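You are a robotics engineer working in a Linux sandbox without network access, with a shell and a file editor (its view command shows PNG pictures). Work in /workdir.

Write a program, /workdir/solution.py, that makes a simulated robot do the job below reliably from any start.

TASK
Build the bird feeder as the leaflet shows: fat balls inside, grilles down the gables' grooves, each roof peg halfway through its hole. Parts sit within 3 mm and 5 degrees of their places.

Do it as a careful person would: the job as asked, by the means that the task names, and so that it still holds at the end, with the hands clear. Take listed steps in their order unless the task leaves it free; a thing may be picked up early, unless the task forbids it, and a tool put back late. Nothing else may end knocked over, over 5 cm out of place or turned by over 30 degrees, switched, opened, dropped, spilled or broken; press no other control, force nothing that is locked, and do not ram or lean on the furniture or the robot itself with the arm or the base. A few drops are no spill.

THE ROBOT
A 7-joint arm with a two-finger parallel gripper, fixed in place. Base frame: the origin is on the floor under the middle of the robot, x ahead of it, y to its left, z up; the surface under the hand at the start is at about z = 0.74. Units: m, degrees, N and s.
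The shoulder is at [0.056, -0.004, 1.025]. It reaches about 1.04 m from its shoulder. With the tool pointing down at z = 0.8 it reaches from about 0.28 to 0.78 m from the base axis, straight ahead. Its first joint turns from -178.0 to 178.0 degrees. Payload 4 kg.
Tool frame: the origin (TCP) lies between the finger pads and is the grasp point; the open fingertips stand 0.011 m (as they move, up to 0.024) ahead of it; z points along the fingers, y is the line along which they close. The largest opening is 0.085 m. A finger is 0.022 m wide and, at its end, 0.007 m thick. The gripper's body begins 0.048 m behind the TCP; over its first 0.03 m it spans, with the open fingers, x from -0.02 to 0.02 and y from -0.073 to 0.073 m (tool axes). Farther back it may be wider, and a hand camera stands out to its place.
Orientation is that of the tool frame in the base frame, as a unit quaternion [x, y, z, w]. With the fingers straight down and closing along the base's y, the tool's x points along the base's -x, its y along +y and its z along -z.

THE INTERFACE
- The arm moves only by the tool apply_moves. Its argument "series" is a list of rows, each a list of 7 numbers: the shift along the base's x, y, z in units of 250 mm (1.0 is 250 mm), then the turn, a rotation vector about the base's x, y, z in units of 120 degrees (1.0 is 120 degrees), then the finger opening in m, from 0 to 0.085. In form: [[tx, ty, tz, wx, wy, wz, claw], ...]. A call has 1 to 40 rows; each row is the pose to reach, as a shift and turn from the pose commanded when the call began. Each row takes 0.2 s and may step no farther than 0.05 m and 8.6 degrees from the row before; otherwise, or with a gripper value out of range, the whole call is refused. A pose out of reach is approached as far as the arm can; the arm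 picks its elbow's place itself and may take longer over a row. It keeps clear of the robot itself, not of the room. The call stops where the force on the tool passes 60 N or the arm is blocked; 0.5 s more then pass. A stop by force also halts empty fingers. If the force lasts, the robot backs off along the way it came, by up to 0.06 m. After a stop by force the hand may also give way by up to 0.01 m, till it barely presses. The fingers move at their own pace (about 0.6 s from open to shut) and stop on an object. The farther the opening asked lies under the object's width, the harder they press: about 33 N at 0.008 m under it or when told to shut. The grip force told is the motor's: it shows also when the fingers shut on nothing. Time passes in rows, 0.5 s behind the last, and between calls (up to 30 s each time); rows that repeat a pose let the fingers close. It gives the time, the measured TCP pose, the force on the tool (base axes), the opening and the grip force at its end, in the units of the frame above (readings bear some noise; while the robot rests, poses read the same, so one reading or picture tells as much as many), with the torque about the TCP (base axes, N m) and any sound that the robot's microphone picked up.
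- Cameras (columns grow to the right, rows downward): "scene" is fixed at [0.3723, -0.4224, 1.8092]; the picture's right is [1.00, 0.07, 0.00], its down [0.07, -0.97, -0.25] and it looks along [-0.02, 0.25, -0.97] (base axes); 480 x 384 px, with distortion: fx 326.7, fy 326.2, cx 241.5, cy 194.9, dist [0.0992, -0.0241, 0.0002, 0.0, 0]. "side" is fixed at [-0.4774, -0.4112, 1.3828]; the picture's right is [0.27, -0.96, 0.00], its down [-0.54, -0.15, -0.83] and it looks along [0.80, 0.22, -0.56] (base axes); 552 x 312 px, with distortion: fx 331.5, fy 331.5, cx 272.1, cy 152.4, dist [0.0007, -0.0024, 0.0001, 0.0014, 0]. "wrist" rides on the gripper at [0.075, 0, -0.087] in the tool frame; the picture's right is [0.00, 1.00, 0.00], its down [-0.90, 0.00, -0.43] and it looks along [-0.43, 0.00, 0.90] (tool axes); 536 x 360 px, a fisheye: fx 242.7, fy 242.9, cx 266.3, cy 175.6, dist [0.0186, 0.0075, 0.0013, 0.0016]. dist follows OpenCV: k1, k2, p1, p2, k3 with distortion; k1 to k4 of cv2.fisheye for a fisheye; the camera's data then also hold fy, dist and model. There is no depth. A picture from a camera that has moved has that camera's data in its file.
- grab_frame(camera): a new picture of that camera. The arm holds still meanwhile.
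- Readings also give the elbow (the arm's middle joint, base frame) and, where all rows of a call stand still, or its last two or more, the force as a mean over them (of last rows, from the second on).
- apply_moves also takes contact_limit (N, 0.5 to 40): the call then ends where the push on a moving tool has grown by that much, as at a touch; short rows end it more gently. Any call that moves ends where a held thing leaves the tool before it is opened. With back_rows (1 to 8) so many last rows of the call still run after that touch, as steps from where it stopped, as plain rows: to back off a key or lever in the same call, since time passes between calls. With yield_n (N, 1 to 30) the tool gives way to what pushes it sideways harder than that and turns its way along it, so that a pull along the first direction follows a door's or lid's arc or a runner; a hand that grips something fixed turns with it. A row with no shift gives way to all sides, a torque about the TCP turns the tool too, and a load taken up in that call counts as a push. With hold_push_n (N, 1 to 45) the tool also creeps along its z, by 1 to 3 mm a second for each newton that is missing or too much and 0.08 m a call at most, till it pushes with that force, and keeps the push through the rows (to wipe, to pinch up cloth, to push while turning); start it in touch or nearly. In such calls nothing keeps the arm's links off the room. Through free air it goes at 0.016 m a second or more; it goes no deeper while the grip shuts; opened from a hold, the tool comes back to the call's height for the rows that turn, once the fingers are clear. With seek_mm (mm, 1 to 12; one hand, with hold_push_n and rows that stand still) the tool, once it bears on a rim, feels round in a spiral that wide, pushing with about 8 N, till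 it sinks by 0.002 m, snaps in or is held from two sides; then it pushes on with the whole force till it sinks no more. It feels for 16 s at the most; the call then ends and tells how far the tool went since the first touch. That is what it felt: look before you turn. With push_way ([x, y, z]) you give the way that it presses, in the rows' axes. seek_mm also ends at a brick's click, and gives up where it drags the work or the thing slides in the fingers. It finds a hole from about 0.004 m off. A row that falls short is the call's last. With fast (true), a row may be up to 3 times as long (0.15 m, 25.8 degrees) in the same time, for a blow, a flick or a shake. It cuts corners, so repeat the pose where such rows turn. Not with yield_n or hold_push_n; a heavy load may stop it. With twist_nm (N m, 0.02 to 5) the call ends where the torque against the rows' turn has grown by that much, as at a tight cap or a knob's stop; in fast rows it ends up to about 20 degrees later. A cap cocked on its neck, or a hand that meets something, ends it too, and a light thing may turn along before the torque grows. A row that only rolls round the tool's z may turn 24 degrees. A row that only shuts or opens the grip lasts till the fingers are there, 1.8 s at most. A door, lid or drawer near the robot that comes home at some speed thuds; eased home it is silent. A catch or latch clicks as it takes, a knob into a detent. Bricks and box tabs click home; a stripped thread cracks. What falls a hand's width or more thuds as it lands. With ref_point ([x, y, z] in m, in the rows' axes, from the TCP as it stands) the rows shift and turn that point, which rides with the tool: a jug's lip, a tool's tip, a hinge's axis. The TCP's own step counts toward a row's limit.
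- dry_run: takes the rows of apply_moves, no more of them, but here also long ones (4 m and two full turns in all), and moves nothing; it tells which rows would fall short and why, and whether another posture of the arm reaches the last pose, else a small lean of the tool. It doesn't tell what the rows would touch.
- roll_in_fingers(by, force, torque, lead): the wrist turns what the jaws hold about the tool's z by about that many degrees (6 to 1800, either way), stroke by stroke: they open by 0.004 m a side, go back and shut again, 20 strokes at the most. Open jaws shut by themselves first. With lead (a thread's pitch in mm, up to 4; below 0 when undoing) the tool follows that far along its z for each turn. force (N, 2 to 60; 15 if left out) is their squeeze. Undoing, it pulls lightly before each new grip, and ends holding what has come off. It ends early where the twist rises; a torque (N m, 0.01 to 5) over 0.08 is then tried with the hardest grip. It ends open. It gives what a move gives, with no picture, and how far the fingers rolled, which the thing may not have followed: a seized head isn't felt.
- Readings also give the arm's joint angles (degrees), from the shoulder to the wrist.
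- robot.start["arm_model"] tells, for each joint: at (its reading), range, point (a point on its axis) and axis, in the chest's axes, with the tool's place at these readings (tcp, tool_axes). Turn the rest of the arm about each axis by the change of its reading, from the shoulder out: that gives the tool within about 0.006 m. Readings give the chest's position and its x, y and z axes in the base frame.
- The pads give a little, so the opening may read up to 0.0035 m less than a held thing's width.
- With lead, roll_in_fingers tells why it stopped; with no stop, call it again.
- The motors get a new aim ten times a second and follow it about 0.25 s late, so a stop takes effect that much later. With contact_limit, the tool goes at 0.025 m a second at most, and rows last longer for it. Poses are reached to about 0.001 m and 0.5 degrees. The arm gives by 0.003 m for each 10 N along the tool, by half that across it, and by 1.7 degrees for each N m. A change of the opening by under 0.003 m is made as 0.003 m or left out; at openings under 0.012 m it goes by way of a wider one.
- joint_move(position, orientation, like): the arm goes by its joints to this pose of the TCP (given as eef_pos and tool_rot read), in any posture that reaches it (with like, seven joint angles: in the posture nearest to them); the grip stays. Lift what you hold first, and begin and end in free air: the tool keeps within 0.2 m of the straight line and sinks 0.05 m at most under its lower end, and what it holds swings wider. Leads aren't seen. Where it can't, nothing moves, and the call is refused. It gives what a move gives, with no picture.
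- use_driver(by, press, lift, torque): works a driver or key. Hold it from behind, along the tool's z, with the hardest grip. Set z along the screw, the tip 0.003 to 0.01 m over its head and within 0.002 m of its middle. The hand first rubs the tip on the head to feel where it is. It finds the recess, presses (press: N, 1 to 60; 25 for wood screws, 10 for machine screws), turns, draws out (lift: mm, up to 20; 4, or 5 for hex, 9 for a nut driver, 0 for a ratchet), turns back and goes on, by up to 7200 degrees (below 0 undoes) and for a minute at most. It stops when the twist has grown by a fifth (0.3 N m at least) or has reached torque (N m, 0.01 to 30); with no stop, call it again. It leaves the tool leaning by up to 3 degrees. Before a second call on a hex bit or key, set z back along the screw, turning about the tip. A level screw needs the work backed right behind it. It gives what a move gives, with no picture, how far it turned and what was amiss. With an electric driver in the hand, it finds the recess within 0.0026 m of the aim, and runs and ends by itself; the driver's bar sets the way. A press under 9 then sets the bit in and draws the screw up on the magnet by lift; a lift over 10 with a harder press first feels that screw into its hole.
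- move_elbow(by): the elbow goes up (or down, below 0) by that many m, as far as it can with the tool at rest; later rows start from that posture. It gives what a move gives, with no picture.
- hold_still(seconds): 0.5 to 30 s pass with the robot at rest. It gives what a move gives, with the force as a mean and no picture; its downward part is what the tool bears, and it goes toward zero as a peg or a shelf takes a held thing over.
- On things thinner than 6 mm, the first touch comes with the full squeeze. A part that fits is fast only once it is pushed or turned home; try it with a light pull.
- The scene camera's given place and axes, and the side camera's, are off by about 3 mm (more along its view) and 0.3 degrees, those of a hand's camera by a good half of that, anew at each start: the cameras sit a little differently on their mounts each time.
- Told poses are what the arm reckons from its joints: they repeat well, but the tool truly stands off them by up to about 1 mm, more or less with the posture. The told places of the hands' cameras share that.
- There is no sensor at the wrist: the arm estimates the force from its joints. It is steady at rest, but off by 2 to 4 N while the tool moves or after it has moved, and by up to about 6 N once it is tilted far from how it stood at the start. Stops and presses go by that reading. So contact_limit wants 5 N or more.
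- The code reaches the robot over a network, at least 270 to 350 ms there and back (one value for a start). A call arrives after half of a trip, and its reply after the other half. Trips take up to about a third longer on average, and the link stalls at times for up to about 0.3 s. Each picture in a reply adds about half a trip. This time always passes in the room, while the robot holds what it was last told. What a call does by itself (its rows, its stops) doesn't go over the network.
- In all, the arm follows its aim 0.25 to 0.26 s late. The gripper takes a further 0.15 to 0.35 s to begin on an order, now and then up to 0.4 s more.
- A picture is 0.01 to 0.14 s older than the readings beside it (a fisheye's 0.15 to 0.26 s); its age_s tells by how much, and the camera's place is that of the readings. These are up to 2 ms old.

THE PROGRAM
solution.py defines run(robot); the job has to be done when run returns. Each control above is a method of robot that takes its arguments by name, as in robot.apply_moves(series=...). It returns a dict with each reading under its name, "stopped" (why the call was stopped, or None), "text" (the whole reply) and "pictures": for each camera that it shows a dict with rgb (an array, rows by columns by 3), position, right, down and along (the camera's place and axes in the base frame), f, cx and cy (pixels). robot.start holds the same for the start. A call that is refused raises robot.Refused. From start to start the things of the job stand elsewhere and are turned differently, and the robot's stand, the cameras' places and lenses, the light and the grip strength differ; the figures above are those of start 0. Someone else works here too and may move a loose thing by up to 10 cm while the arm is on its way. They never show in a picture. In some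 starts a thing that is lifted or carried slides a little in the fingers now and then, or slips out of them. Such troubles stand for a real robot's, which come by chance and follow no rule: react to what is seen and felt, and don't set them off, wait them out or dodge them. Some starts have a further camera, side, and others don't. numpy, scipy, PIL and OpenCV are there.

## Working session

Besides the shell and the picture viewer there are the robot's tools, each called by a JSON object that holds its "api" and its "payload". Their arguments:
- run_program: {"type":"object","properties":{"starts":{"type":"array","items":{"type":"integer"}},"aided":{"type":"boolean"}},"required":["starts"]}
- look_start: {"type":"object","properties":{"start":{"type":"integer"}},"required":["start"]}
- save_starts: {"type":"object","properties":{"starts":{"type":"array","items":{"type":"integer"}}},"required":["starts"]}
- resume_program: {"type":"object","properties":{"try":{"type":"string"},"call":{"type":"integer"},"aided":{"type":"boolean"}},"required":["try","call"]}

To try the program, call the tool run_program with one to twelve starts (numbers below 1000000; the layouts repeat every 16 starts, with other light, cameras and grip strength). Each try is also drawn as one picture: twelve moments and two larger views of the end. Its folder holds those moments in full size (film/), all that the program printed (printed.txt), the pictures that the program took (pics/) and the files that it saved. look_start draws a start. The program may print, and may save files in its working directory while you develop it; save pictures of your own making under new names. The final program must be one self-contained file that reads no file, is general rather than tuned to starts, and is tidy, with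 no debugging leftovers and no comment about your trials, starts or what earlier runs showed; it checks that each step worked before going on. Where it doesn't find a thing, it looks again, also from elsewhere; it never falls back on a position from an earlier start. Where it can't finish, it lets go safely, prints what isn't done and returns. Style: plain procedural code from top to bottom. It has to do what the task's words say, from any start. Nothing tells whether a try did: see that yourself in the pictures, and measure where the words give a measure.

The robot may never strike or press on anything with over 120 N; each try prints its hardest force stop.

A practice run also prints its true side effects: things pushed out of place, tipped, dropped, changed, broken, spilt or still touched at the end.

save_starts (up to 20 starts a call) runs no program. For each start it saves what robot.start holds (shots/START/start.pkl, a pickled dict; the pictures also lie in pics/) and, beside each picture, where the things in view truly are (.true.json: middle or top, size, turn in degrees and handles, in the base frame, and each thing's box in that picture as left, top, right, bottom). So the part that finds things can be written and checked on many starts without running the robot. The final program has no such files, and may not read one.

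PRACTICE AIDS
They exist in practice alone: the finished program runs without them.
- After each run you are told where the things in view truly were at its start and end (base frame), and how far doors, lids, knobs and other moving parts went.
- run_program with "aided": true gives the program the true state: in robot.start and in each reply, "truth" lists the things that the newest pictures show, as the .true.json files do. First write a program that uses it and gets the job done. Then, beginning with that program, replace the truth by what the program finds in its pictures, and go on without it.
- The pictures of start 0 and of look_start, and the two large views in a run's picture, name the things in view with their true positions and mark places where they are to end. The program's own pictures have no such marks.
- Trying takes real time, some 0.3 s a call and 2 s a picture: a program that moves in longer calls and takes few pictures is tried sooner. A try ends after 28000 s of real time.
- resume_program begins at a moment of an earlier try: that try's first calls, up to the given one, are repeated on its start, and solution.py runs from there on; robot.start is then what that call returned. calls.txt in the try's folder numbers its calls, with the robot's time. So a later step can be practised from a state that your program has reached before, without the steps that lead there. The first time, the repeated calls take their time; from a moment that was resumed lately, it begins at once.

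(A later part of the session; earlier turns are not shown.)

```bash
cd /workdir; cat > tr.py <<'E'
import json,numpy as np,glob,pickle,sys
def truth(i):
    out={}
    for c in ['scene','side','wrist']:
        try: T=json.load(open(f'shots/{i}/pics/000_{c}.true.json'))['things']
        except FileNotFoundError: continue
        for t in T: out[(t['name'],tuple(t['centre']))]=t
    return list(out.values())
def frame(T):
    f=[t for t in T if t['name']=='feeder floor']
    if f: return np.array(f[0]['centre'][:2]),f[0]['yaw'],'F'
    p=[t for t in T if t['name']=='long perch']
    yaw=p[0]['yaw'];a=np.radians(yaw);R=np.array([[np.cos(a),np.sin(a)],[-np.sin(a),np.cos(a)]])
    return np.mean([t['centre'][:2] for t in p],0)-R.T@[-.085,-.1625],yaw,'P'
if __name__=='__main__':
  for i in map(int,sys.argv[1:]):
    T=truth(i)
    c,yaw,w=frame(T)
    a=np.radians(yaw);R=np.array([[np.cos(a),np.sin(a)],[-np.sin(a),np.cos(a)]])
    s=pickle.load(open(f'shots/{i}/start.pkl','rb'))
    L=lambda p:(R@(np.array(p[:2])-c)*1000).round().astype(int).tolist()
    print(i,w,c.round(3),yaw,'base',L([0,0]),'tcp',L(s['eef_pos']),s['joint angles'])
    print('   ',' | '.join(f"{t['name'].split()[-1] if 'cup' not in t['name'] else t['name'][:3]} {L(t['centre'])} {t['centre'][2]*1000:.0f} {(t['yaw']-yaw+180)%360-180:.0f}" for t in sorted(T,key=lambda t:(t['name'],L(t['centre']))) if t['name'] not in('feeder floor','joinery board')).replace(', ',','))
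E
python3 tr.py $(seq 0 15)
```

```text
0 F [ 0.396 -0.29 ] -135.0 base [75, -485] tcp [-289, -157] [-41.6, 47.9, -88.6, 91.2, 48.1, 88.0, 131.9]
    ball [165,-180] 781 0 | ball [250,-221] 776 -90 | ball [366,-208] 776 -148 | gable [-301,60] 832 0 | gable [-230,60] 832 -180 | perch [-85,-185] 767 0 | perch [-85,-140] 767 0 | pea [-229,-223] 767 136 | roof [275,-11] 780 90 | peg [78,-185] 767 0 | peg [78,-140] 767 0 | sun [-364,30] 767 54 | grille [-274,-90] 792 0 | grille [-274,-35] 792 0
1 P [ 0.396 -0.29 ] -135.0 base [75, -485] tcp [245, -58] [-73.7, 18.4, 0.6, 84.1, -0.2, 77.5, -105.7]
    egg [455,-75] 772 0 | ball [165,-180] 781 0 | ball [245,-180] 781 0 | ball [365,-195] 776 -33 | gable [-301,60] 832 0 | gable [-230,60] 832 -180 | perch [-85,-185] 767 0 | perch [-85,-140] 767 0 | pea [-282,-198] 767 -89 | roof [275,-10] 780 90 | peg [78,-185] 767 0 | peg [78,-140] 767 0 | pot [455,20] 766 0 | sun [-354,-179] 767 -156 | grille [-275,-35] 792 0 | grille [-274,-90] 792 0
2 F [0.535 0.125] -90.0 base [125, -535] tcp [-79, -107] [5.3, 18.6, -32.8, 85.0, 10.0, 79.3, 141.4]
    ball [165,-180] 781 0 | ball [245,-180] 781 0 | ball [420,-175] 764 127 | gable [-300,60] 832 0 | gable [-230,60] 832 -180 | perch [-85,-185] 767 0 | perch [-85,-140] 767 0 | pea [-283,-169] 767 -119 | roof [299,4] 780 -103 | peg [78,-185] 767 0 | peg [78,-140] 767 0 | sun [-109,-241] 761 -73 | grille [-274,-90] 792 0 | grille [-274,-35] 792 0
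3 F [ 0.502 -0.184] -135.0 base [225, -485] tcp [189, 36] [-34.6, 24.3, 17.9, 78.6, -7.4, 78.3, -127.5]
    leaflet [94,245] 873 1 | ball [165,-180] 781 0 | ball [245,-180] 781 0 | ball [418,-176] 764 81 | gable [-301,60] 832 0 | gable [-230,60] 832 -180 | perch [-85,-185] 767 0 | perch [-85,-140] 767 0 | pea [-124,-238] 762 72 | roof [274,-10] 780 90 | peg [78,-185] 767 0 | peg [78,-140] 767 0 | sun [-292,-135] 767 -56 | grille [-274,-91] 792 0 | grille [-274,-35] 792 0
4 F [ 0.538 -0.29 ] -135.0 base [175, -585] tcp [-137, -248] [125.4, -42.2, 78.2, 84.5, 42.2, 102.0, 139.6]
    ball [165,-181] 781 0 | ball [235,-221] 776 -101 | ball [421,-149] 764 28 | gable [-300,59] 832 0 | gable [-229,59] 832 -180 | perch [-85,-185] 767 0 | perch [-85,-140] 767 0 | pea [-243,-192] 767 114 | roof [298,-30] 780 177 | peg [78,-186] 767 0 | peg [78,-141] 767 0 | sun [-386,-158] 761 -178 | grille [-274,-90] 792 0 | grille [-274,-36] 792 0
5 F [0.435 0.075] -90.0 base [75, -435] tcp [155, 18] [6.7, 12.8, 23.4, 89.6, -5.1, 78.5, -162.8]
    leaflet [112,234] 873 -1 | ball [165,-180] 781 0 | ball [358,-217] 776 119 | ball [394,-45] 764 98 | gable [-300,60] 832 0 | gable [-230,60] 832 -180 | perch [-85,-185] 767 0 | perch [-85,-140] 767 0 | pea [-223,-258] 760 -168 | roof [275,-10] 780 90 | peg [78,-185] 767 0 | peg [78,-140] 767 0 | sun [-380,-170] 763 -137 | grille [-274,-90] 792 0 | grille [-274,-35] 792 0
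6 P [ 0.431 -0.255] -135.0 base [125, -485] tcp [-261, -235] [-30.1, 24.6, -65.0, 88.5, 22.5, 81.2, 143.7]
    ball [165,-181] 781 0 | ball [245,-180] 781 0 | ball [445,-241] 764 -29 | gable [-300,60] 832 0 | gable [-230,59] 832 -180 | perch [-85,-185] 767 0 | perch [-85,-140] 767 0 | pea [-234,-138] 767 67 | roof [275,-10] 780 90 | peg [78,-185] 767 0 | peg [78,-140] 767 0 | sun [-387,15] 761 43 | grille [-274,-91] 792 0 | grille [-274,-36] 792 0
7 F [ 0.396 -0.361] -135.0 base [25, -535] tcp [154, -94] [-67.3, 16.9, 1.7, 80.8, -0.5, 82.3, -111.0]
    ball [245,-180] 781 0 | ball [325,-180] 781 0 | ball [400,-227] 764 -112 | gable [-301,60] 832 0 | gable [-231,59] 832 -180 | perch [-85,-185] 767 0 | perch [-85,-140] 767 0 | pea [-58,-240] 761 -52 | roof [275,-11] 780 90 | peg [78,-185] 767 0 | peg [78,-140] 767 0 | sun [-297,-216] 767 93 | grille [-274,-91] 792 0 | grille [-274,-35] 792 0
8 P [ 0.573 -0.255] -135.0 base [225, -585] tcp [-223, -481] [25.7, 13.9, -13.8, 80.1, 3.3, 86.3, 140.6]
    ball [165,-180] 781 0 | ball [245,-180] 781 0 | ball [365,-164] 776 176 | gable [-300,60] 832 0 | gable [-230,60] 832 -180 | perch [-85,-185] 767 0 | perch [-85,-140] 767 0 | pea [-154,-240] 761 162 | roof [275,-10] 780 90 | peg [78,-185] 767 0 | peg [78,-140] 767 0 | sun [-380,33] 763 -89 | grille [-275,-90] 792 0 | grille [-275,-35] 792 0
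9 F [0.535 0.075] -90.0 base [75, -535] tcp [223, -13] [7.3, 28.6, 41.0, 79.3, -18.4, 79.1, -146.2]
    leaflet [67,229] 873 0 | ball [165,-180] 781 0 | ball [234,-225] 776 -169 | ball [408,-233] 764 -147 | gable [-300,60] 832 0 | gable [-230,60] 832 -180 | perch [-85,-185] 767 0 | perch [-85,-140] 767 0 | pea [-49,-239] 761 -99 | roof [312,-53] 780 85 | peg [78,-185] 767 0 | peg [78,-140] 767 0 | sun [-366,-235] 763 -1 | grille [-274,-90] 792 0 | grille [-274,-35] 792 0
10 F [0.485 0.075] -90.0 base [75, -485] tcp [215, 33] [9.2, 27.7, 42.6, 80.3, -18.6, 79.2, -146.4]
    leaflet [32,252] 873 -1 | ball [165,-180] 781 0 | ball [245,-180] 781 0 | ball [450,-243] 764 -14 | gable [-300,60] 832 0 | gable [-230,60] 832 -180 | perch [-85,-185] 767 0 | perch [-85,-140] 767 0 | pea [-80,-250] 755 -104 | roof [275,-10] 780 90 | peg [78,-185] 767 0 | peg [78,-140] 767 0 | sun [-354,-188] 767 -176 | grille [-274,-90] 792 0 | grille [-274,-35] 792 0
11 F [0.435 0.125] -90.0 base [125, -435] tcp [-49, -10] [2.4, 15.2, -30.7, 83.4, 7.8, 83.5, 147.0]
    ball [165,-180] 781 0 | ball [245,-180] 781 0 | ball [376,-242] 764 55 | gable [-300,60] 832 0 | gable [-230,60] 832 -180 | perch [-85,-185] 767 0 | perch [-85,-140] 767 0 | pea [-350,18] 767 69 | roof [275,-10] 780 90 | peg [78,-185] 767 0 | peg [78,-140] 767 0 | sun [-312,-236] 762 -29 | grille [-274,-90] 792 0 | grille [-274,-35] 792 0
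12 F [ 0.432 -0.325] -135.0 base [76, -535] tcp [-292, -208] [-40.6, 47.4, -90.3, 87.8, 47.5, 91.6, 132.0]
    ball [166,-180] 781 0 | ball [245,-180] 781 0 | ball [326,-180] 781 0 | gable [-299,60] 832 0 | gable [-229,59] 832 -180 | perch [-85,-185] 767 0 | perch [-84,-141] 767 0 | pea [-308,-235] 763 173 | roof [276,-10] 780 90 | peg [78,-141] 767 0 | peg [79,-185] 767 0 | sun [-343,-142] 767 -20 | grille [-273,-91] 792 0 | grille [-273,-35] 792 0
13 F [ 0.467 -0.29 ] -135.0 base [125, -535] tcp [199, -30] [-56.1, 25.2, 4.7, 83.4, -2.0, 71.5, -119.0]
    leaflet [129,238] 873 -3 | ball [162,-110] 776 -10 | ball [245,-180] 781 0 | ball [365,-221] 776 -121 | gable [-300,59] 832 0 | gable [-230,60] 832 -180 | perch [-85,-185] 767 0 | perch [-85,-140] 767 0 | pea [-360,19] 767 149 | roof [275,-11] 780 90 | peg [78,-185] 767 0 | peg [78,-140] 767 0 | sun [-347,-211] 767 -94 | grille [-274,-90] 792 0 | grille [-274,-35] 792 0
14 P [ 0.502 -0.255] -135.0 base [175, -535] tcp [287, -89] [-65.8, 17.8, 0.4, 87.4, -0.1, 74.8, -113.9]
    egg [455,-76] 772 0 | ball [165,-180] 781 0 | ball [245,-180] 781 0 | ball [324,-180] 781 0 | gable [-301,60] 832 0 | gable [-231,60] 832 -180 | perch [-85,-185] 767 0 | perch [-85,-140] 767 0 | pea [-133,-237] 762 -25 | shaker [455,-165] 769 0 | roof [275,-10] 780 90 | peg [78,-185] 767 0 | peg [78,-140] 767 0 | sun [-275,-192] 767 -173 | grille [-275,-90] 792 0 | grille [-275,-35] 792 0
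15 P [ 0.431 -0.255] -135.0 base [125, -485] tcp [-259, -231] [-31.3, 24.4, -66.4, 85.8, 22.4, 84.3, 144.6]
    ball [165,-181] 781 0 | ball [245,-180] 781 0 | ball [340,-220] 776 -114 | gable [-300,60] 832 0 | gable [-230,59] 832 -180 | perch [-85,-185] 767 0 | perch [-85,-140] 767 0 | pea [-346,94] 767 22 | roof [275,-10] 780 90 | peg [78,-185] 767 0 | peg [78,-140] 767 0 | sun [-365,20] 767 111 | grille [-274,-91] 792 0 | grille [-274,-36] 792 0
```

```bash
cd /workdir; cat > xlib.py <<'E'
import numpy as np, cv2, pickle
from scipy.spatial.transform import Rotation as Rot
class S: pass
def init(robot):
    S.robot=robot; S.r=robot.start
    S.p=np.array(S.r['eef_pos']); S.R=Rot.from_quat(S.r['tool_rot']); S.claw=0.085
    S.shots=[]
def set_frame(T):
    f=[t for t in T if t['name']=='feeder floor']
    if f: c,yaw=np.array(f[0]['centre'][:2]),f[0]['yaw']
    else:
        p=[t for t in T if t['name']=='long perch']
        yaw=p[0]['yaw'];a=np.radians(yaw);R=np.array([[np.cos(a),np.sin(a)],[-np.sin(a),np.cos(a)]])
        c=np.mean([t['centre'][:2] for t in p],0)-R.T@[-.085,-.1625]
    S.c=np.array([c[0],c[1],0]); S.F=Rot.from_euler('z',yaw,degrees=True)
def W(p): return S.c+S.F.apply(p)
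def Lc(p): return S.F.inv().apply(np.array(p)-S.c)
def ori(head,tilt=0,roll=0):
    # head: local direction (deg) in which the camera looks (tool -x); tilt: fingers swing toward head
    return S.F*Rot.from_euler('z',head,degrees=True)*Rot.from_euler('y',180-tilt,degrees=True)*Rot.from_euler('z',roll,degrees=True)
def go(p,R=None,claw=None,step=0.045,hold=0,**kw):
    p=W(p); R=S.R if R is None else R
    if claw is not None: S.claw=claw
    d=p-S.p; w=(R*S.R.inv()).as_rotvec(degrees=True)
    n=int(max(1,np.ceil(np.linalg.norm(d)/step),np.ceil(np.linalg.norm(w)/8)))
    rows=[[*(d*k/n/0.25),*(w*k/n/120),S.claw] for k in range(1,n+1)]
    rows+= [rows[-1]]*hold
    r=S.robot.apply_moves(series=[[float(x) for x in a] for a in rows],**kw); S.r=r
    S.p=p;S.R=R
    e=np.array(r['eef_pos'])-p
    if r['stopped'] or np.linalg.norm(e)>0.003:
        print('STOP',r['text'])
        S.p=np.array(r['eef_pos']); S.R=Rot.from_quat(r['tool_rot'])
    print('at',(Lc(r['eef_pos'])*1000).round(1),'err',(e*1000).round(1),'F',r['ft_force'],'w',r['width'],'q',r['joint angles'],'elbow',(Lc(r['elbow'])*1000).round(),list(r.get('pictures',{})))
    return r
def snap(name,cam='wrist'):
    r=S.robot.grab_frame(camera=cam)
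    p=r['pictures'][cam]
    S.shots.append(dict(name=name,pic=p,eef=r.get('eef_pos'),rot=r.get('tool_rot'),truth=r.get('truth'),c=S.c,F=S.F.as_matrix()))
    pickle.dump(S.shots,open('shots.pkl','wb'))
    return p
E
cat > x1.py <<'E'
def run(robot):
    init(robot); set_frame(robot.start['truth'])
    print(robot.start['truth'][0])
    r=go([0.09,-0.05,1.05],ori(90)); print(r['text']); print(r.keys())
    snap('over')
    for x in (-0.02,0.09,0.2):
        go([x,0.14,0.93],ori(90,32)); snap(f'leafhi{x}')
    for x in (0.2,0.09,-0.02):
        go([x,0.11,0.87],ori(90,32)); snap(f'leaflo{x}')
    go([0,0,0.95],ori(90)); snap('floor')
    go([0,-0.03,0.86],ori(90)); snap('floor2')
    go([-0.08,-0.03,0.84],ori(90)); snap('floor3')
    go([0.08,-0.03,0.84],ori(90)); snap('floor4')
    go([0.0,-0.1,0.95],ori(180)); 
    go([-0.12,0.06,0.92],ori(180,20)); snap('gable')
    go([-0.16,0.06,0.89],ori(180,20)); snap('gable2')
    go([-0.16,0.0,0.98],ori(180,0)); snap('gable3')
    go([-0.265,0.03,0.97],ori(90,0)); snap('gable4')
    go([-0.274,-0.17,0.95],ori(90,0)); snap('grille')
    go([-0.274,-0.15,0.84],ori(90,10)); snap('grille2')
    go([-0.08,-0.16,0.86],ori(90,0)); snap('perch')
    go([0.08,-0.16,0.82],ori(90,0)); snap('peg')
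    go([0.275,-0.1,0.9],ori(90,0)); snap('roof')
    go([0.275,-0.0,0.9],ori(90,0)); snap('roof2')
E
cat xlib.py x1.py > solution.py
```

```text
(no output)
```

{"api": "run_program", "payload": {"starts": [3], "aided": true}}

```text
start 3: the program ran to its end; ended at 51 s after 43 calls; force stops 0; side effects: none; picture: runs/003_start3/film.png
truly, at the start (base frame, m): green gable middle [0.757, -0.014, 0.832], turned -135.0 degrees; wire grille middle [0.671, 0.035, 0.792], turned -135.0 degrees; short roof peg middle [0.348, -0.14, 0.767], turned -135.0 degrees; long perch middle [0.463, -0.025, 0.767], turned -135.0 degrees; sunflower seed cup middle [0.613, 0.118, 0.767], turned 169.0 degrees; green gable middle [0.707, -0.064, 0.832], turned 45.0 degrees; wire grille middle [0.632, 0.074, 0.792], turned -135.0 degrees; short roof peg middle [0.316, -0.108, 0.767], turned -135.0 degrees; long perch middle [0.431, 0.007, 0.767], turned -135.0 degrees; peanut cup middle [0.422, 0.072, 0.762], turned -63.0 degrees; fat ball middle [0.258, -0.173, 0.781], turned -135.0 degrees; fat ball middle [0.202, -0.23, 0.781], turned -135.0 degrees; fat ball middle [0.082, -0.355, 0.764], turned -54.0 degrees; red feeder roof middle [0.301, -0.371, 0.78], turned -45.0 degrees; bird feeder leaflet middle [0.609, -0.424, 0.873], turned -134.0 degrees; feeder floor middle [0.502, -0.184, 0.776], turned -135.0 degrees
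truly, at the end (base frame, m): green gable middle [0.757, -0.014, 0.832], turned -135.0 degrees; wire grille middle [0.671, 0.035, 0.792], turned -135.0 degrees; short roof peg middle [0.348, -0.14, 0.767], turned -135.0 degrees; long perch middle [0.463, -0.025, 0.767], turned -135.0 degrees; sunflower seed cup middle [0.613, 0.118, 0.767], turned 169.0 degrees; green gable middle [0.707, -0.064, 0.832], turned 45.0 degrees; wire grille middle [0.632, 0.074, 0.792], turned -135.0 degrees; short roof peg middle [0.316, -0.108, 0.767], turned -135.0 degrees; long perch middle [0.431, 0.007, 0.767], turned -135.0 degrees; peanut cup middle [0.422, 0.072, 0.762], turned -63.0 degrees; fat ball middle [0.258, -0.173, 0.781], turned -135.0 degrees; fat ball middle [0.202, -0.23, 0.781], turned -135.0 degrees; fat ball middle [0.082, -0.355, 0.764], turned -54.0 degrees; red feeder roof middle [0.318, -0.347, 0.78], turned -44.0 degrees; small honey pot middle [0.194, -0.52, 0.766], turned -135.0 degrees; boiled egg middle [0.127, -0.453, 0.772], turned -135.0 degrees
rm can: row 10 (row 10: joint 7 at its end (1 is at the shoulder); short by 0.005 m and 4.0 degrees)
joints allow a turn about the tool's z of: [0.0, -350.0]
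chest position: [-0.0, -0.0, 1.0248]
chest axes: [[1.0, 0.0, 0.0], [0.0, 1.0, 0.0], [0.0, 0.0, 1.0]]
at [-242.7   23.9  971.8] err [-20.1 -11.5   1.8] F [-0.7, 1.3, -0.1] w 0.0851 q [19.2, 71.0, 106.3, 46.8, -86.7, 114.5, -175.0] elbow [-171. -256. 1156.] []
STOP clock: 39.0
eef_pos: [0.6596, 0.0106, 0.9658]
tool_rot: [0.264, 0.965, -0.001, 0.005]
ft_force: [0.5, 0.6, 0.4]
ft_torque: [-0.08, 0.17, 0.09]
width: 0.0851
finger_force: 0.0
joint angles: [27.4, 74.1, 113.2, 59.0, -87.7, 117.2, -175.2]
elbow: [0.4269, 0.1741, 1.1341]
out of reach, approached as far as the arm can: row 2 (row 2: joint 6, 7 at its end (1 is at the shoulder); short by 0.029 m and 3.0 degrees)
joints allow a turn about the tool's z of: [0.0, -350.0]
chest position: [-0.0, -0.0, 1.0248]
chest axes: [[1.0, 0.0001, 0.0], [-0.0001, 1.0, 0.0], [0.0, 0.0, 1.0]]
at [-249.   -26.2  965.8] err [  84.1 -119.4   15.8] F [0.5, 0.6, 0.4] w 0.0851 q [27.4, 74.1, 113.2, 59.0, -87.7, 117.2, -175.2] elbow [-200. -306. 1134.] []
STOP clock: 40.8
eef_pos: [0.6368, 0.0425, 0.926]
tool_rot: [0.3, 0.954, -0.009, 0.026]
ft_force: [0.1, -1.1, 1.0]
ft_torque: [0.19, -0.02, 0.07]
width: 0.0851
finger_force: 0.0
joint angles: [35.8, 79.7, 115.9, 72.2, -87.7, 114.5, -175.5]
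elbow: [0.405, 0.231, 1.095]
out of reach, approached as far as the arm can: row 2 (row 2: joint 7 at its end (1 is at the shoulder); short by 0.033 m and 3.0 degrees)
joints allow a turn about the tool's z of: [0.0, -350.0]
chest position: [-0.0, -0.0, 1.0248]
chest axes: [[1.0, 0.0, 0.0], [0.0, 1.0, 0.0], [0.0, 0.0, 1.0]]
at [-255.5  -64.8  926. ] err [ 47.1 -73.3  86. ] F [0.1, -1.1, 1.0] w 0.0851 q [35.8, 79.7, 115.9, 72.2, -87.7, 114.5, -175.5] elbow [-225. -362. 1095.] []
at [ -79.8 -160.5  859.6] err [-0.5  0.2 -0.4] F [0.0, -0.1, 0.3] w 0.0851 q [46.3, 74.2, 107.0, 116.2, -68.9, 97.5, -151.3] elbow [-224. -438. 1134.] []
at [  80.7 -160.   820.3] err [-0.5 -0.5  0.3] F [0.5, -0.9, -0.1] w 0.0851 q [27.2, 71.2, 103.5, 133.4, -67.6, 86.7, -117.2] elbow [-194. -308. 1155.] []
at [274.9 -99.6 900.2] err [ 0.4 -0.3  0.2] F [0.8, 0.4, 0.6] w 0.0851 q [-6.4, 58.5, 102.7, 117.8, -56.8, 85.7, -98.5] elbow [ -33. -151. 1240.] []
at [2.756e+02 2.000e-01 9.007e+02] err [-0.2 -0.5  0.7] F [0.4, 1.2, -0.2] w 0.0851 q [-11.8, 62.9, 96.2, 99.9, -62.6, 91.1, -111.6] elbow [ -14. -120. 1211.] []
```

```bash
cd /workdir; ls runs/003_start3 runs/003_start3/pics | head -80; head -60 runs/003_start3/printed.txt | cut -c1-250; cat > vs.py <<'E'
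import pickle,cv2,sys,numpy as np
run=sys.argv[1]; sc=float(sys.argv[2]); cols=int(sys.argv[3]); names=sys.argv[4:]
import glob
sh=pickle.load(open(glob.glob(f'runs/{run}*/**/shots.pkl',recursive=True)[0],'rb'))
print([s['name'] for s in sh])
ims=[]
for n in names:
    s=sh[int(n)] if n.isdigit() else [s for s in sh if s['name']==n][0]
    im=cv2.resize(s['pic']['rgb'][...,::-1],None,fx=sc,fy=sc,interpolation=cv2.INTER_CUBIC).copy()
    cv2.putText(im,s['name'],(5,20),0,0.6,(0,255,255),2); ims.append(im)
while len(ims)%cols: ims.append(ims[0]*0)
cv2.imwrite('v/o.png',np.vstack([np.hstack(ims[k:k+cols]) for k in range(0,len(ims),cols)]))
E
python3 vs.py 003 1.3 3 1 2 3 6 5 4
```

```text
runs/003_start3:
calls.txt
film
film.png
pics
printed.txt
shots.pkl
solution.py

runs/003_start3/pics:
000_scene.json
000_scene.png
000_side.json
000_side.png
000_wrist.json
000_wrist.png
002_wrist.json
002_wrist.png
004_wrist.json
004_wrist.png
007_wrist.json
007_wrist.png
009_wrist.json
009_wrist.png
012_wrist.json
012_wrist.png
014_wrist.json
014_wrist.png
016_wrist.json
016_wrist.png
019_wrist.json
019_wrist.png
021_wrist.json
021_wrist.png
023_wrist.json
023_wrist.png
026_wrist.json
026_wrist.png
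030_wrist.json
030_wrist.png
032_wrist.json
032_wrist.png
034_wrist.json
034_wrist.png
037_wrist.json
037_wrist.png
039_wrist.json
039_wrist.png
041_wrist.json
041_wrist.png
044_wrist.json
044_wrist.png
046_wrist.json
046_wrist.png
049_wrist.json
049_wrist.png
051_wrist.json
051_wrist.png
{'name': 'green gable', 'centre': [0.757, -0.014, 0.832], 'size': [0.016, 0.09, 0.159], 'yaw': -135.0, 'tilt': 0, 'foot_top_z': [0.753, 0.912]}
at [  89.9  -50.1 1049.9] err [-0.   0.1 -0.1] F [-0.2, -0.3, 0.0] w 0.0851 q [11.5, 18.7, 59.7, 91.9, -16.6, 78.8, -175.0] elbow [  70. -358. 1422.] []
clock: 2.2
eef_pos: [0.403, -0.2122, 1.0499]
tool_rot: [0.384, 0.923, 0.002, 0.003]
ft_force: [-0.2, -0.3, 0.0]
ft_torque: [0.1, 0.04, -0.13]
width: 0.0851
finger_force: 0.1
joint angles: [11.5, 18.7, 59.7, 91.9, -16.6, 78.8, -175.0]
elbow: [0.1991, 0.02, 1.4219]
joints allow a turn about the tool's z of: [40.0, -360.0]
chest position: [-0.0, -0.0, 1.0248]
chest axes: [[1.0, 0.0, 0.0], [0.0, 1.0, 0.0], [0.0, 0.0, 1.0]]
dict_keys(['stopped', 'text', 'clock', 'eef_pos', 'tool_rot', 'ft_force', 'ft_torque', 'width', 'finger_force', 'joint angles', 'elbow', "joints allow a turn about the tool's z of", 'chest position', 'chest axes', 'truth', 'pictures'])
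at [-19.4 139.4 929.3] err [-0.8  0.1 -0.7] F [-1.0, 0.3, 1.8] w 0.0851 q [18.0, 43.1, 62.1, 98.1, -52.0, 34.4, -161.6] elbow [ -73. -303. 1328.] []
at [ 89.9 139.6 930.5] err [-0.3  0.3  0.5] F [-1.6, 0.3, 2.3] w 0.0851 q [3.0, 35.1, 54.4, 105.5, -57.2, 29.1, -141.6] elbow [   5. -272. 1366.] []
at [199.5 140.  930.1] err [0.3 0.3 0.1] F [-0.6, -0.8, 1.3] w 0.0851 q [-14.9, 31.9, 47.9, 107.1, -62.6, 30.4, -123.0] elbow [  76. -243. 1380.] []
at [200.3 110.2 870.6] err [-0.1 -0.3  0.6] F [-1.0, 0.3, 1.2] w 0.0851 q [-27.8, 31.4, 27.8, 116.1, -81.8, 15.9, -100.3] elbow [ 123. -229. 1382.] []
at [ 90.4 109.4 869.7] err [-0.7  0.1 -0.3] F [-2.4, -1.0, 2.1] w 0.0851 q [-6.3, 34.0, 36.2, 114.4, -70.7, 13.3, -126.5] elbow [  39. -253. 1371.] []
at [-19.9 109.5 870. ] err [-0.4  0.2  0. ] F [-2.1, 0.1, 1.7] w 0.0851 q [15.8, 42.9, 52.0, 107.3, -60.8, 21.4, -153.1] elbow [ -67. -295. 1330.] []
at [3.000e-01 4.000e-01 9.501e+02] err [ 0.1 -0.5  0.1] F [0.7, -0.2, 0.3] w 0.0851 q [14.3, 38.4, 63.0, 89.9, -35.1, 73.4, -171.0] elbow [ -42. -299. 1351.] []
at [-3.000e-01 -3.030e+01  8.598e+02] err [ 0.   0.4 -0.2] F [0.2, 0.1, 0.8] w 0.0851 q [16.8, 44.1, 62.1, 102.7, -44.3, 61.5, -163.1] elbow [ -75. -294. 1323.] []
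at [-78.6 -29.8 840.4] err [-0.9 -1.2  0.4] F [-0.1, -0.1, 0.2] w 0.0851 q [21.6, 49.3, 59.9, 96.1, -47.1, 63.4, -172.5] elbow [-110. -307. 1295.] []
at [ 79.5 -30.3 839.7] err [ 0.1  0.6 -0.3] F [0.4, -0.2, -0.4] w 0.0851 q [7.5, 43.1, 60.4, 109.0, -45.6, 56.1, -150.6] elbow [ -43. -258. 1328.] []
at [-4.000e-01 -9.980e+01  9.499e+02] err [ 0.4  0.2 -0.1] F [0.2, 0.8, -0.3] w 0.0851 q [18.3, 20.5, 47.2, 106.6, -17.2, 60.1, -99.4] elbow [  50. -368. 1417.] []
at [-119.2   60.2  919. ] err [-0.4 -0.7 -1. ] F [0.3, 0.4, -0.5] w 0.0851 q [-5.3, 40.9, 33.0, 79.9, -44.6, 66.3, -84.7] elbow [  10. -225. 1341.] []
at [-160.2   60.   889.4] err [ 0.1  0.1 -0.6] F [0.5, 0.4, 0.8] w 0.0851 q [-2.7, 44.7, 31.8, 78.2, -46.4, 63.1, -87.2] elbow [ -14. -218. 1322.] []
at [-1.600e+02 -5.000e-01  9.799e+02] err [-0.3  0.4 -0.1] F [0.1, 0.7, -0.3] w 0.0851 q [13.9, 41.0, 43.7, 67.5, -27.5, 81.3, -108.8] elbow [ -54. -293. 1339.] []
STOP clock: 37.4
eef_pos: [0.6905, -0.0293, 0.9718]
tool_rot: [0.226, 0.974, 0.001, 0.001]
ft_force: [-0.7, 1.3, -0.1]
ft_torque: [-0.15, -0.01, 0.06]
width: 0.0851
finger_force: 0.1
joint angles: [19.2, 71.0, 106.3, 46.8, -86.7, 114.5, -175.0]
elbow: [0.4421, 0.118, 1.156]
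out of reach, approached as far as the arm can: row 10 (row 10: joint 7 at its end (1 is at the shoulder); short by 0.005 m and 4.0 degrees)
joints allow a turn about the tool's z of: [0.0, -350.0]
chest position: [-0.0, -0.0, 1.0248]
chest axes: [[1.0, 0.0, 0.0], [0.0, 1.0, 0.0], [0.0, 0.0, 1.0]]
at [-242.7   23.9  971.8] err [-20.1 -11.5   1.8] F [-0.7, 1.3, -0.1] w 0.0851 q [19.2, 71.0, 106.3, 46.8, -86.7, 114.5, -175.0] elbow [-171. -256. 1156.] []
STOP clock: 39.0
eef_pos: [0.6596, 0.0106, 0.9658]
tool_rot: [0.264, 0.965, -0.001, 0.005]
ft_force: [0.5, 0.6, 0.4]
ft_torque: [-0.08, 0.17, 0.09]
width: 0.0851
finger_force: 0.0
joint angles: [27.4, 74.1, 113.2, 59.0, -87.7, 117.2, -175.2]
elbow: [0.4269, 0.1741, 1.1341]
out of reach, approached as far as the arm can: row 2 (row 2: joint 6, 7 at its end (1 is at the shoulder); short by 0.029 m and 3.0 degrees)
joints allow a turn about the tool's z of: [0.0, -350.0]
chest position: [-0.0, -0.0, 1.0248]
chest axes: [[1.0, 0.0001, 0.0], [-0.0001, 1.0, 0.0], [0.0, 0.0, 1.0]]
at [-249.   -26.2  965.8] err [  84.1 -119.4   15.8] F [0.5, 0.6, 0.4] w 0.0851 q [27.4, 74.1, 113.2, 59.0, -87.7, 117.2, -175.2] elbow [-200. -306. 1134.] []
STOP clock: 40.8
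eef_pos: [0.6368, 0.0425, 0.926]
tool_rot: [0.3, 0.954, -0.009, 0.026]
['over', 'leafhi-0.02', 'leafhi0.09', 'leafhi0.2', 'leaflo0.2', 'leaflo0.09', 'leaflo-0.02', 'floor', 'floor2', 'floor3', 'floor4', 'gable', 'gable2', 'gable3', 'gable4', 'grille', 'grille2', 'perch', 'peg', 'roof', 'roof2']
```

View /workdir/v/o.png

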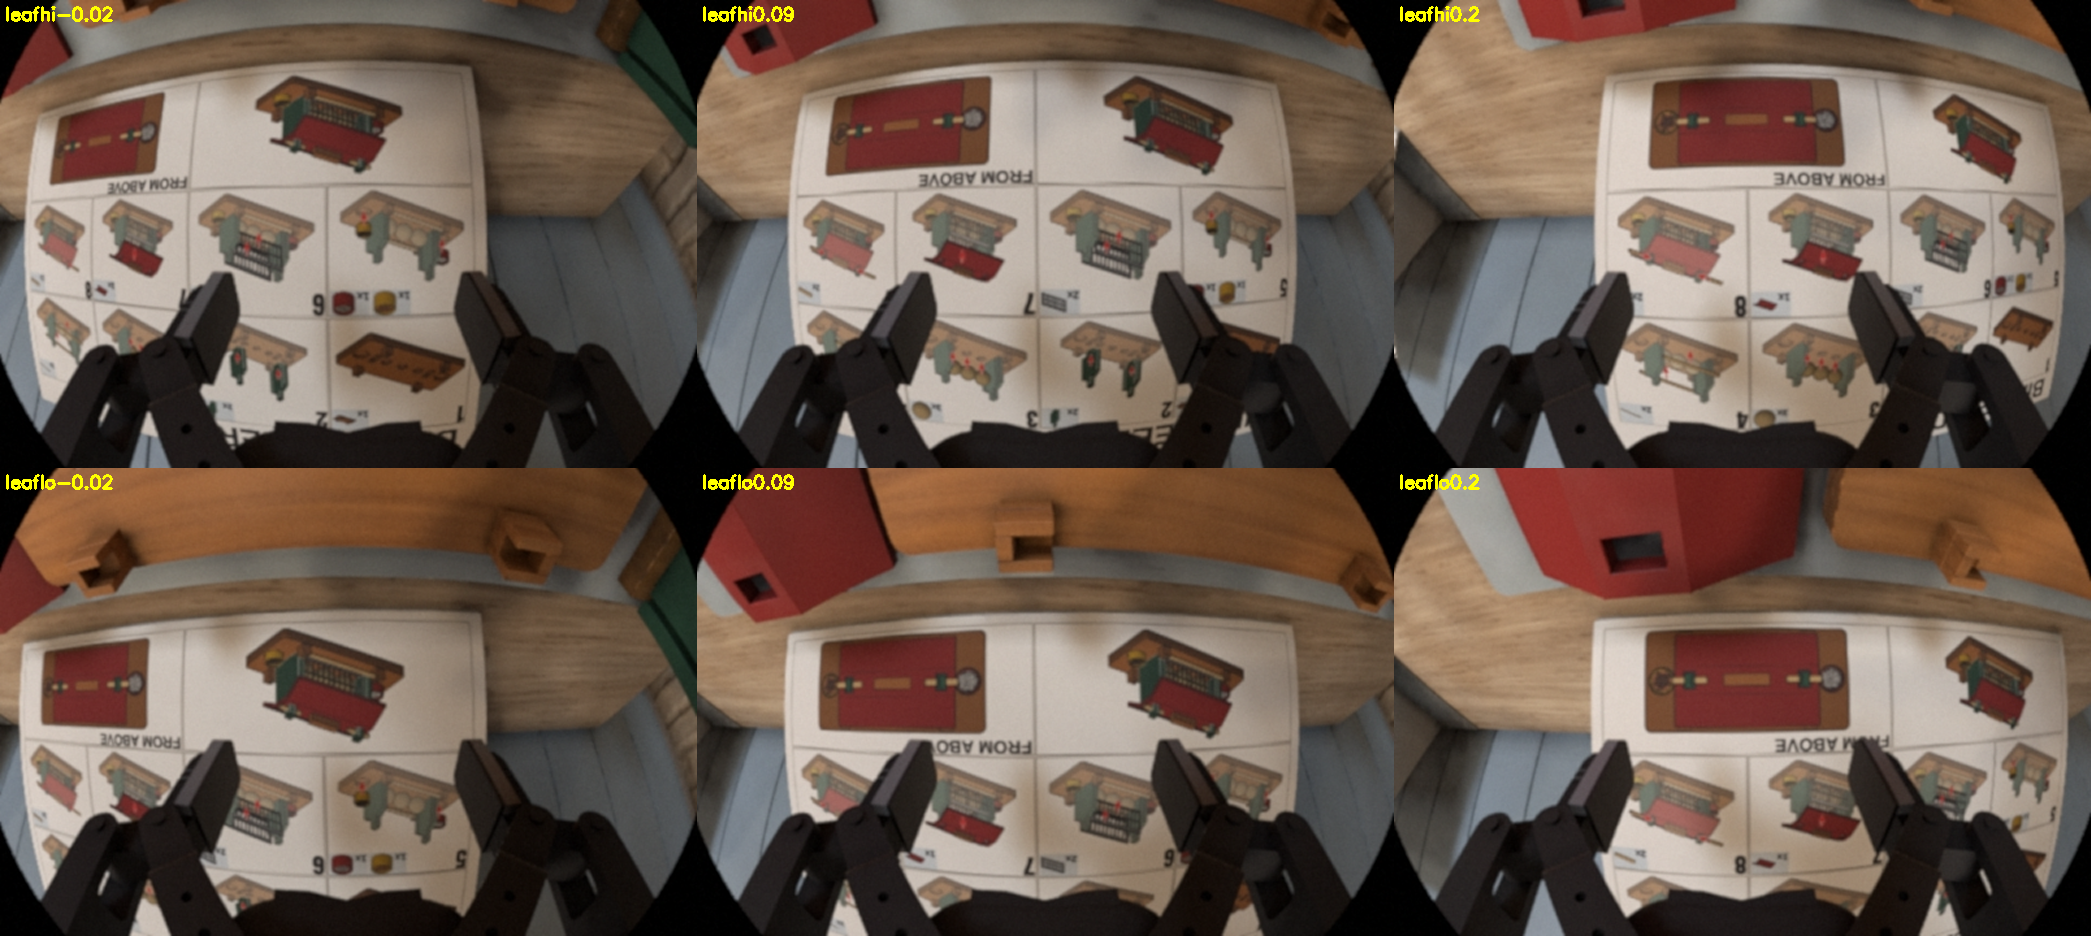

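```bash
cd /workdir; cat > cam.py <<'E'
import numpy as np,cv2,pickle,glob
def project(p,X):
    d=np.asarray(X,float)-p['position']
    x,y,z=d@p['right'],d@p['down'],d@p['along']
    k=p['dist']
    if p['model']=='fisheye':
        r=np.hypot(x,y)+1e-12; t=np.arctan2(r,z); t2=t*t
        s=t*(1+t2*(k[0]+t2*(k[1]+t2*(k[2]+t2*k[3]))))/r
        u,v=x*s,y*s
    else:
        x,y=x/z,y/z; r2=x*x+y*y; s=1+r2*(k[0]+r2*(k[1]+r2*k[4]))
        u=x*s+2*k[2]*x*y+k[3]*(r2+2*x*x); v=y*s+k[2]*(r2+2*y*y)+2*k[3]*x*y
    return np.stack([p['f']*u+p['cx'],p['fy']*v+p['cy']],-1)
def warp(p,X):
    uv=project(p,X).astype(np.float32)
    return cv2.remap(p['rgb'],uv[...,0],uv[...,1],cv2.INTER_CUBIC)
def shots(run):
    return pickle.load(open(glob.glob(f'runs/{run}*/**/shots.pkl',recursive=True)[0],'rb'))
E
python3 -c "
from cam import *
sh=shots('003')
out=[]
for i in (1,2,3,5):
    s=sh[i]
    u,v=np.meshgrid(np.arange(-.23,.23,.00045),np.arange(.31,-.02,-.00045))
    a=np.radians(30)
    X=np.stack([.094+u,.1485+v*np.sin(a),.74+v*np.cos(a)],-1)@s['F'].T+s['c']
    out.append(warp(s['pic'],X)[...,::-1])
cv2.imwrite('v/o.png',np.vstack([np.hstack(out[:2]),np.hstack(out[2:])]))
"
```

```text
(no output)
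```

View /workdir/v/o.png

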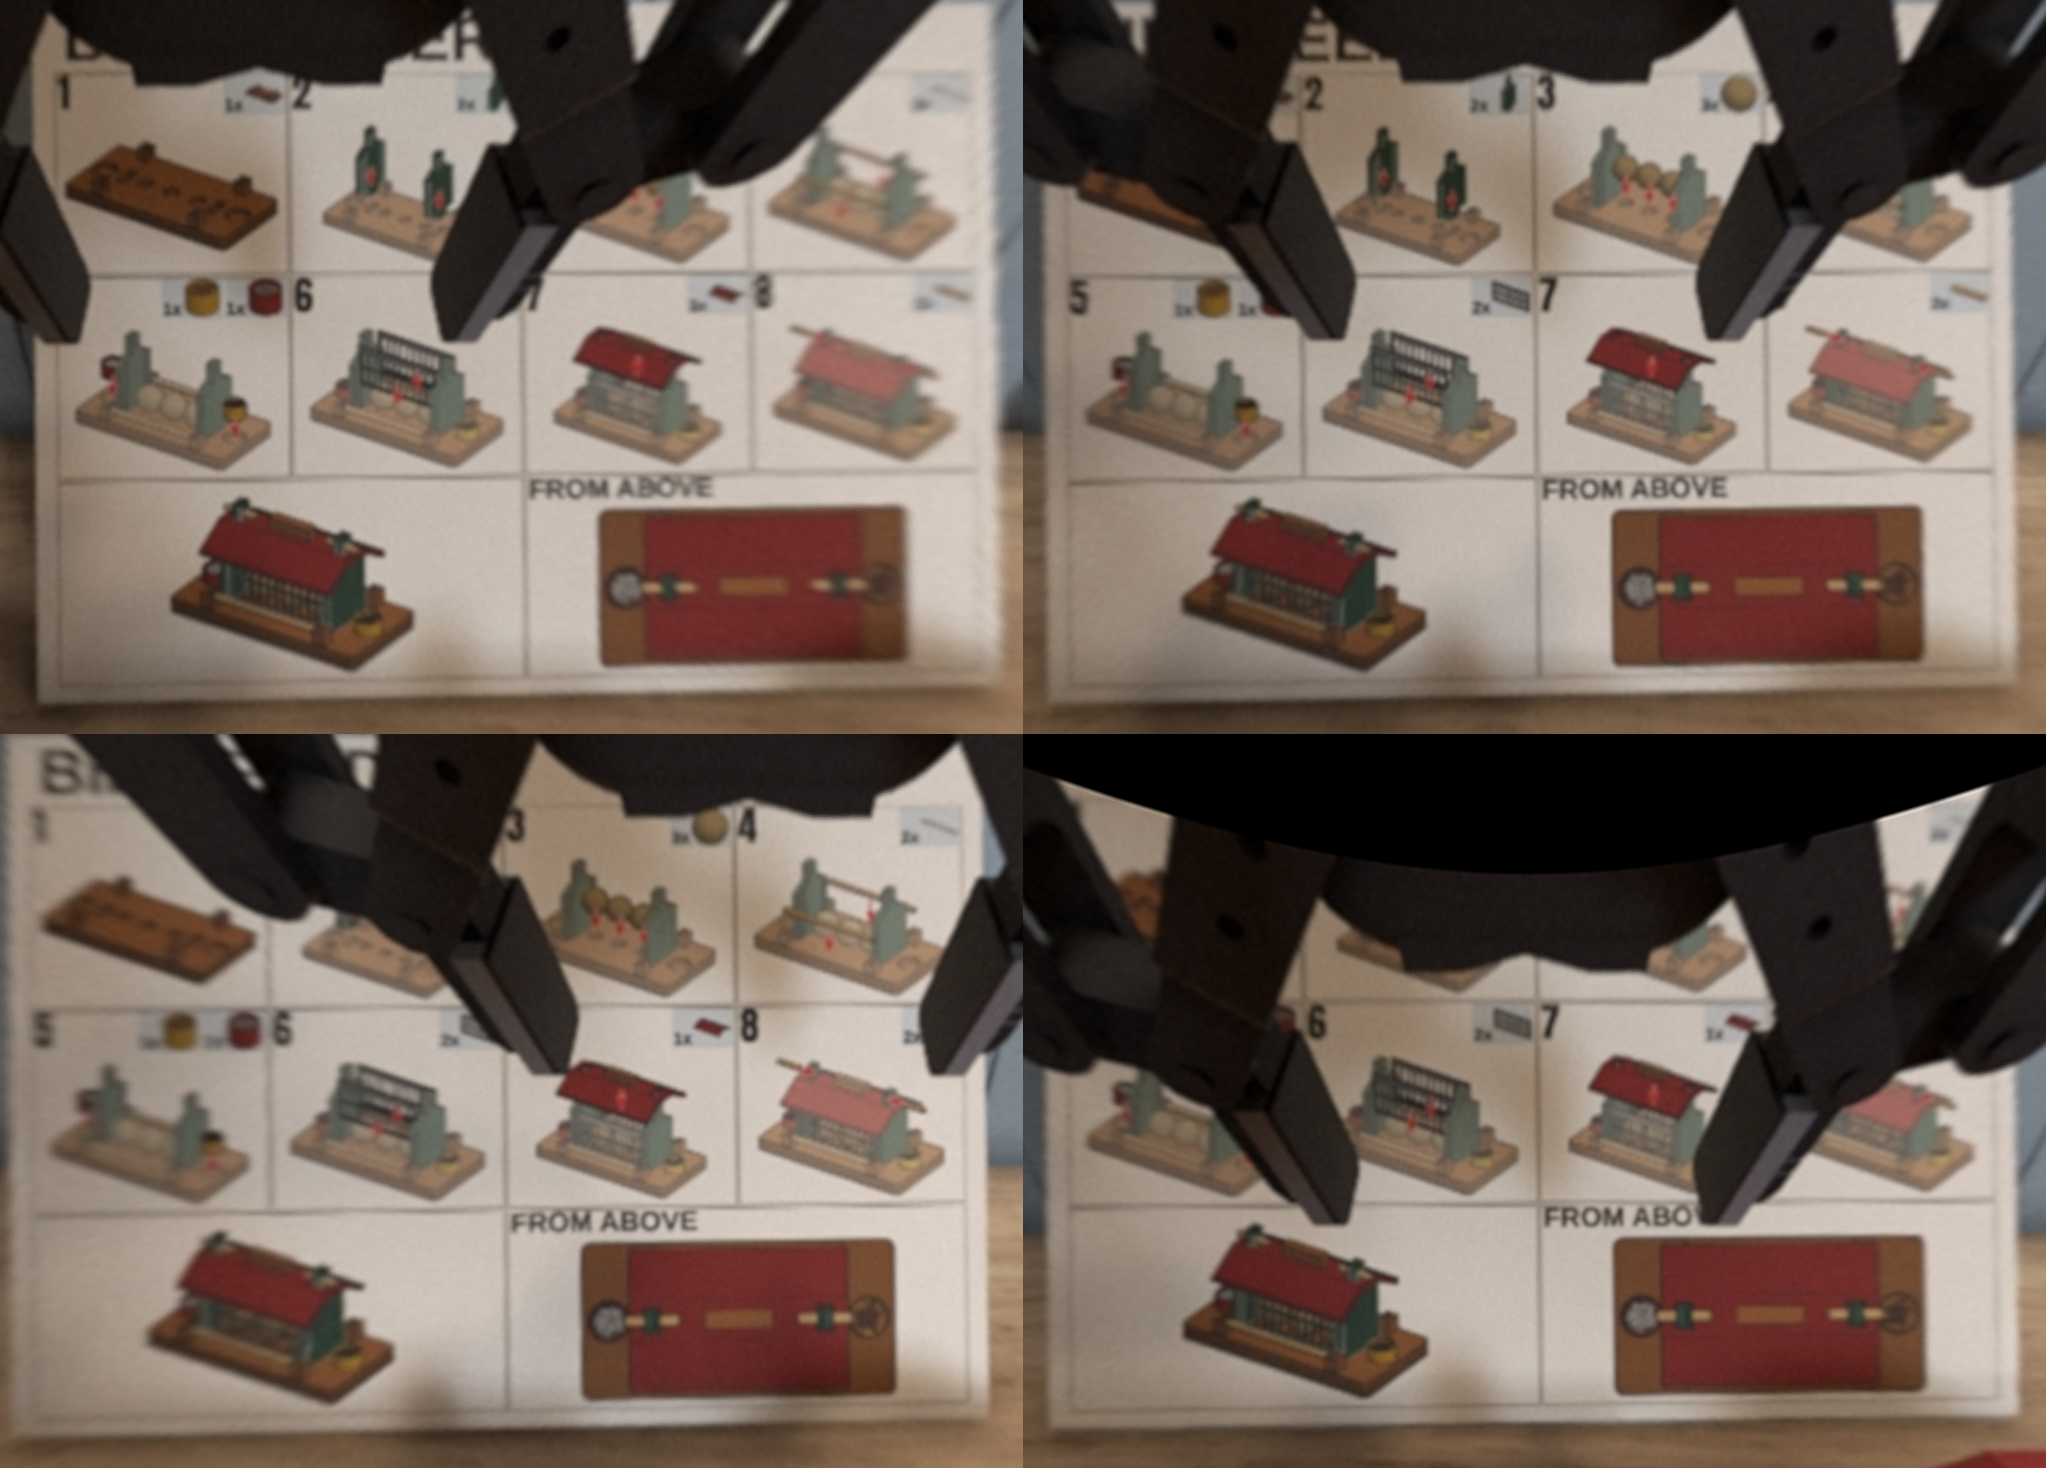

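```bash
cd /workdir; python3 vs.py 003 1.9 2 floor2 floor3 gable gable2 gable3 gable4; cp v/o.png v/o1.png; python3 vs.py 003 1.9 2 grille2 perch peg roof roof2 over
```

```text
['over', 'leafhi-0.02', 'leafhi0.09', 'leafhi0.2', 'leaflo0.2', 'leaflo0.09', 'leaflo-0.02', 'floor', 'floor2', 'floor3', 'floor4', 'gable', 'gable2', 'gable3', 'gable4', 'grille', 'grille2', 'perch', 'peg', 'roof', 'roof2']
['over', 'leafhi-0.02', 'leafhi0.09', 'leafhi0.2', 'leaflo0.2', 'leaflo0.09', 'leaflo-0.02', 'floor', 'floor2', 'floor3', 'floor4', 'gable', 'gable2', 'gable3', 'gable4', 'grille', 'grille2', 'perch', 'peg', 'roof', 'roof2']
```

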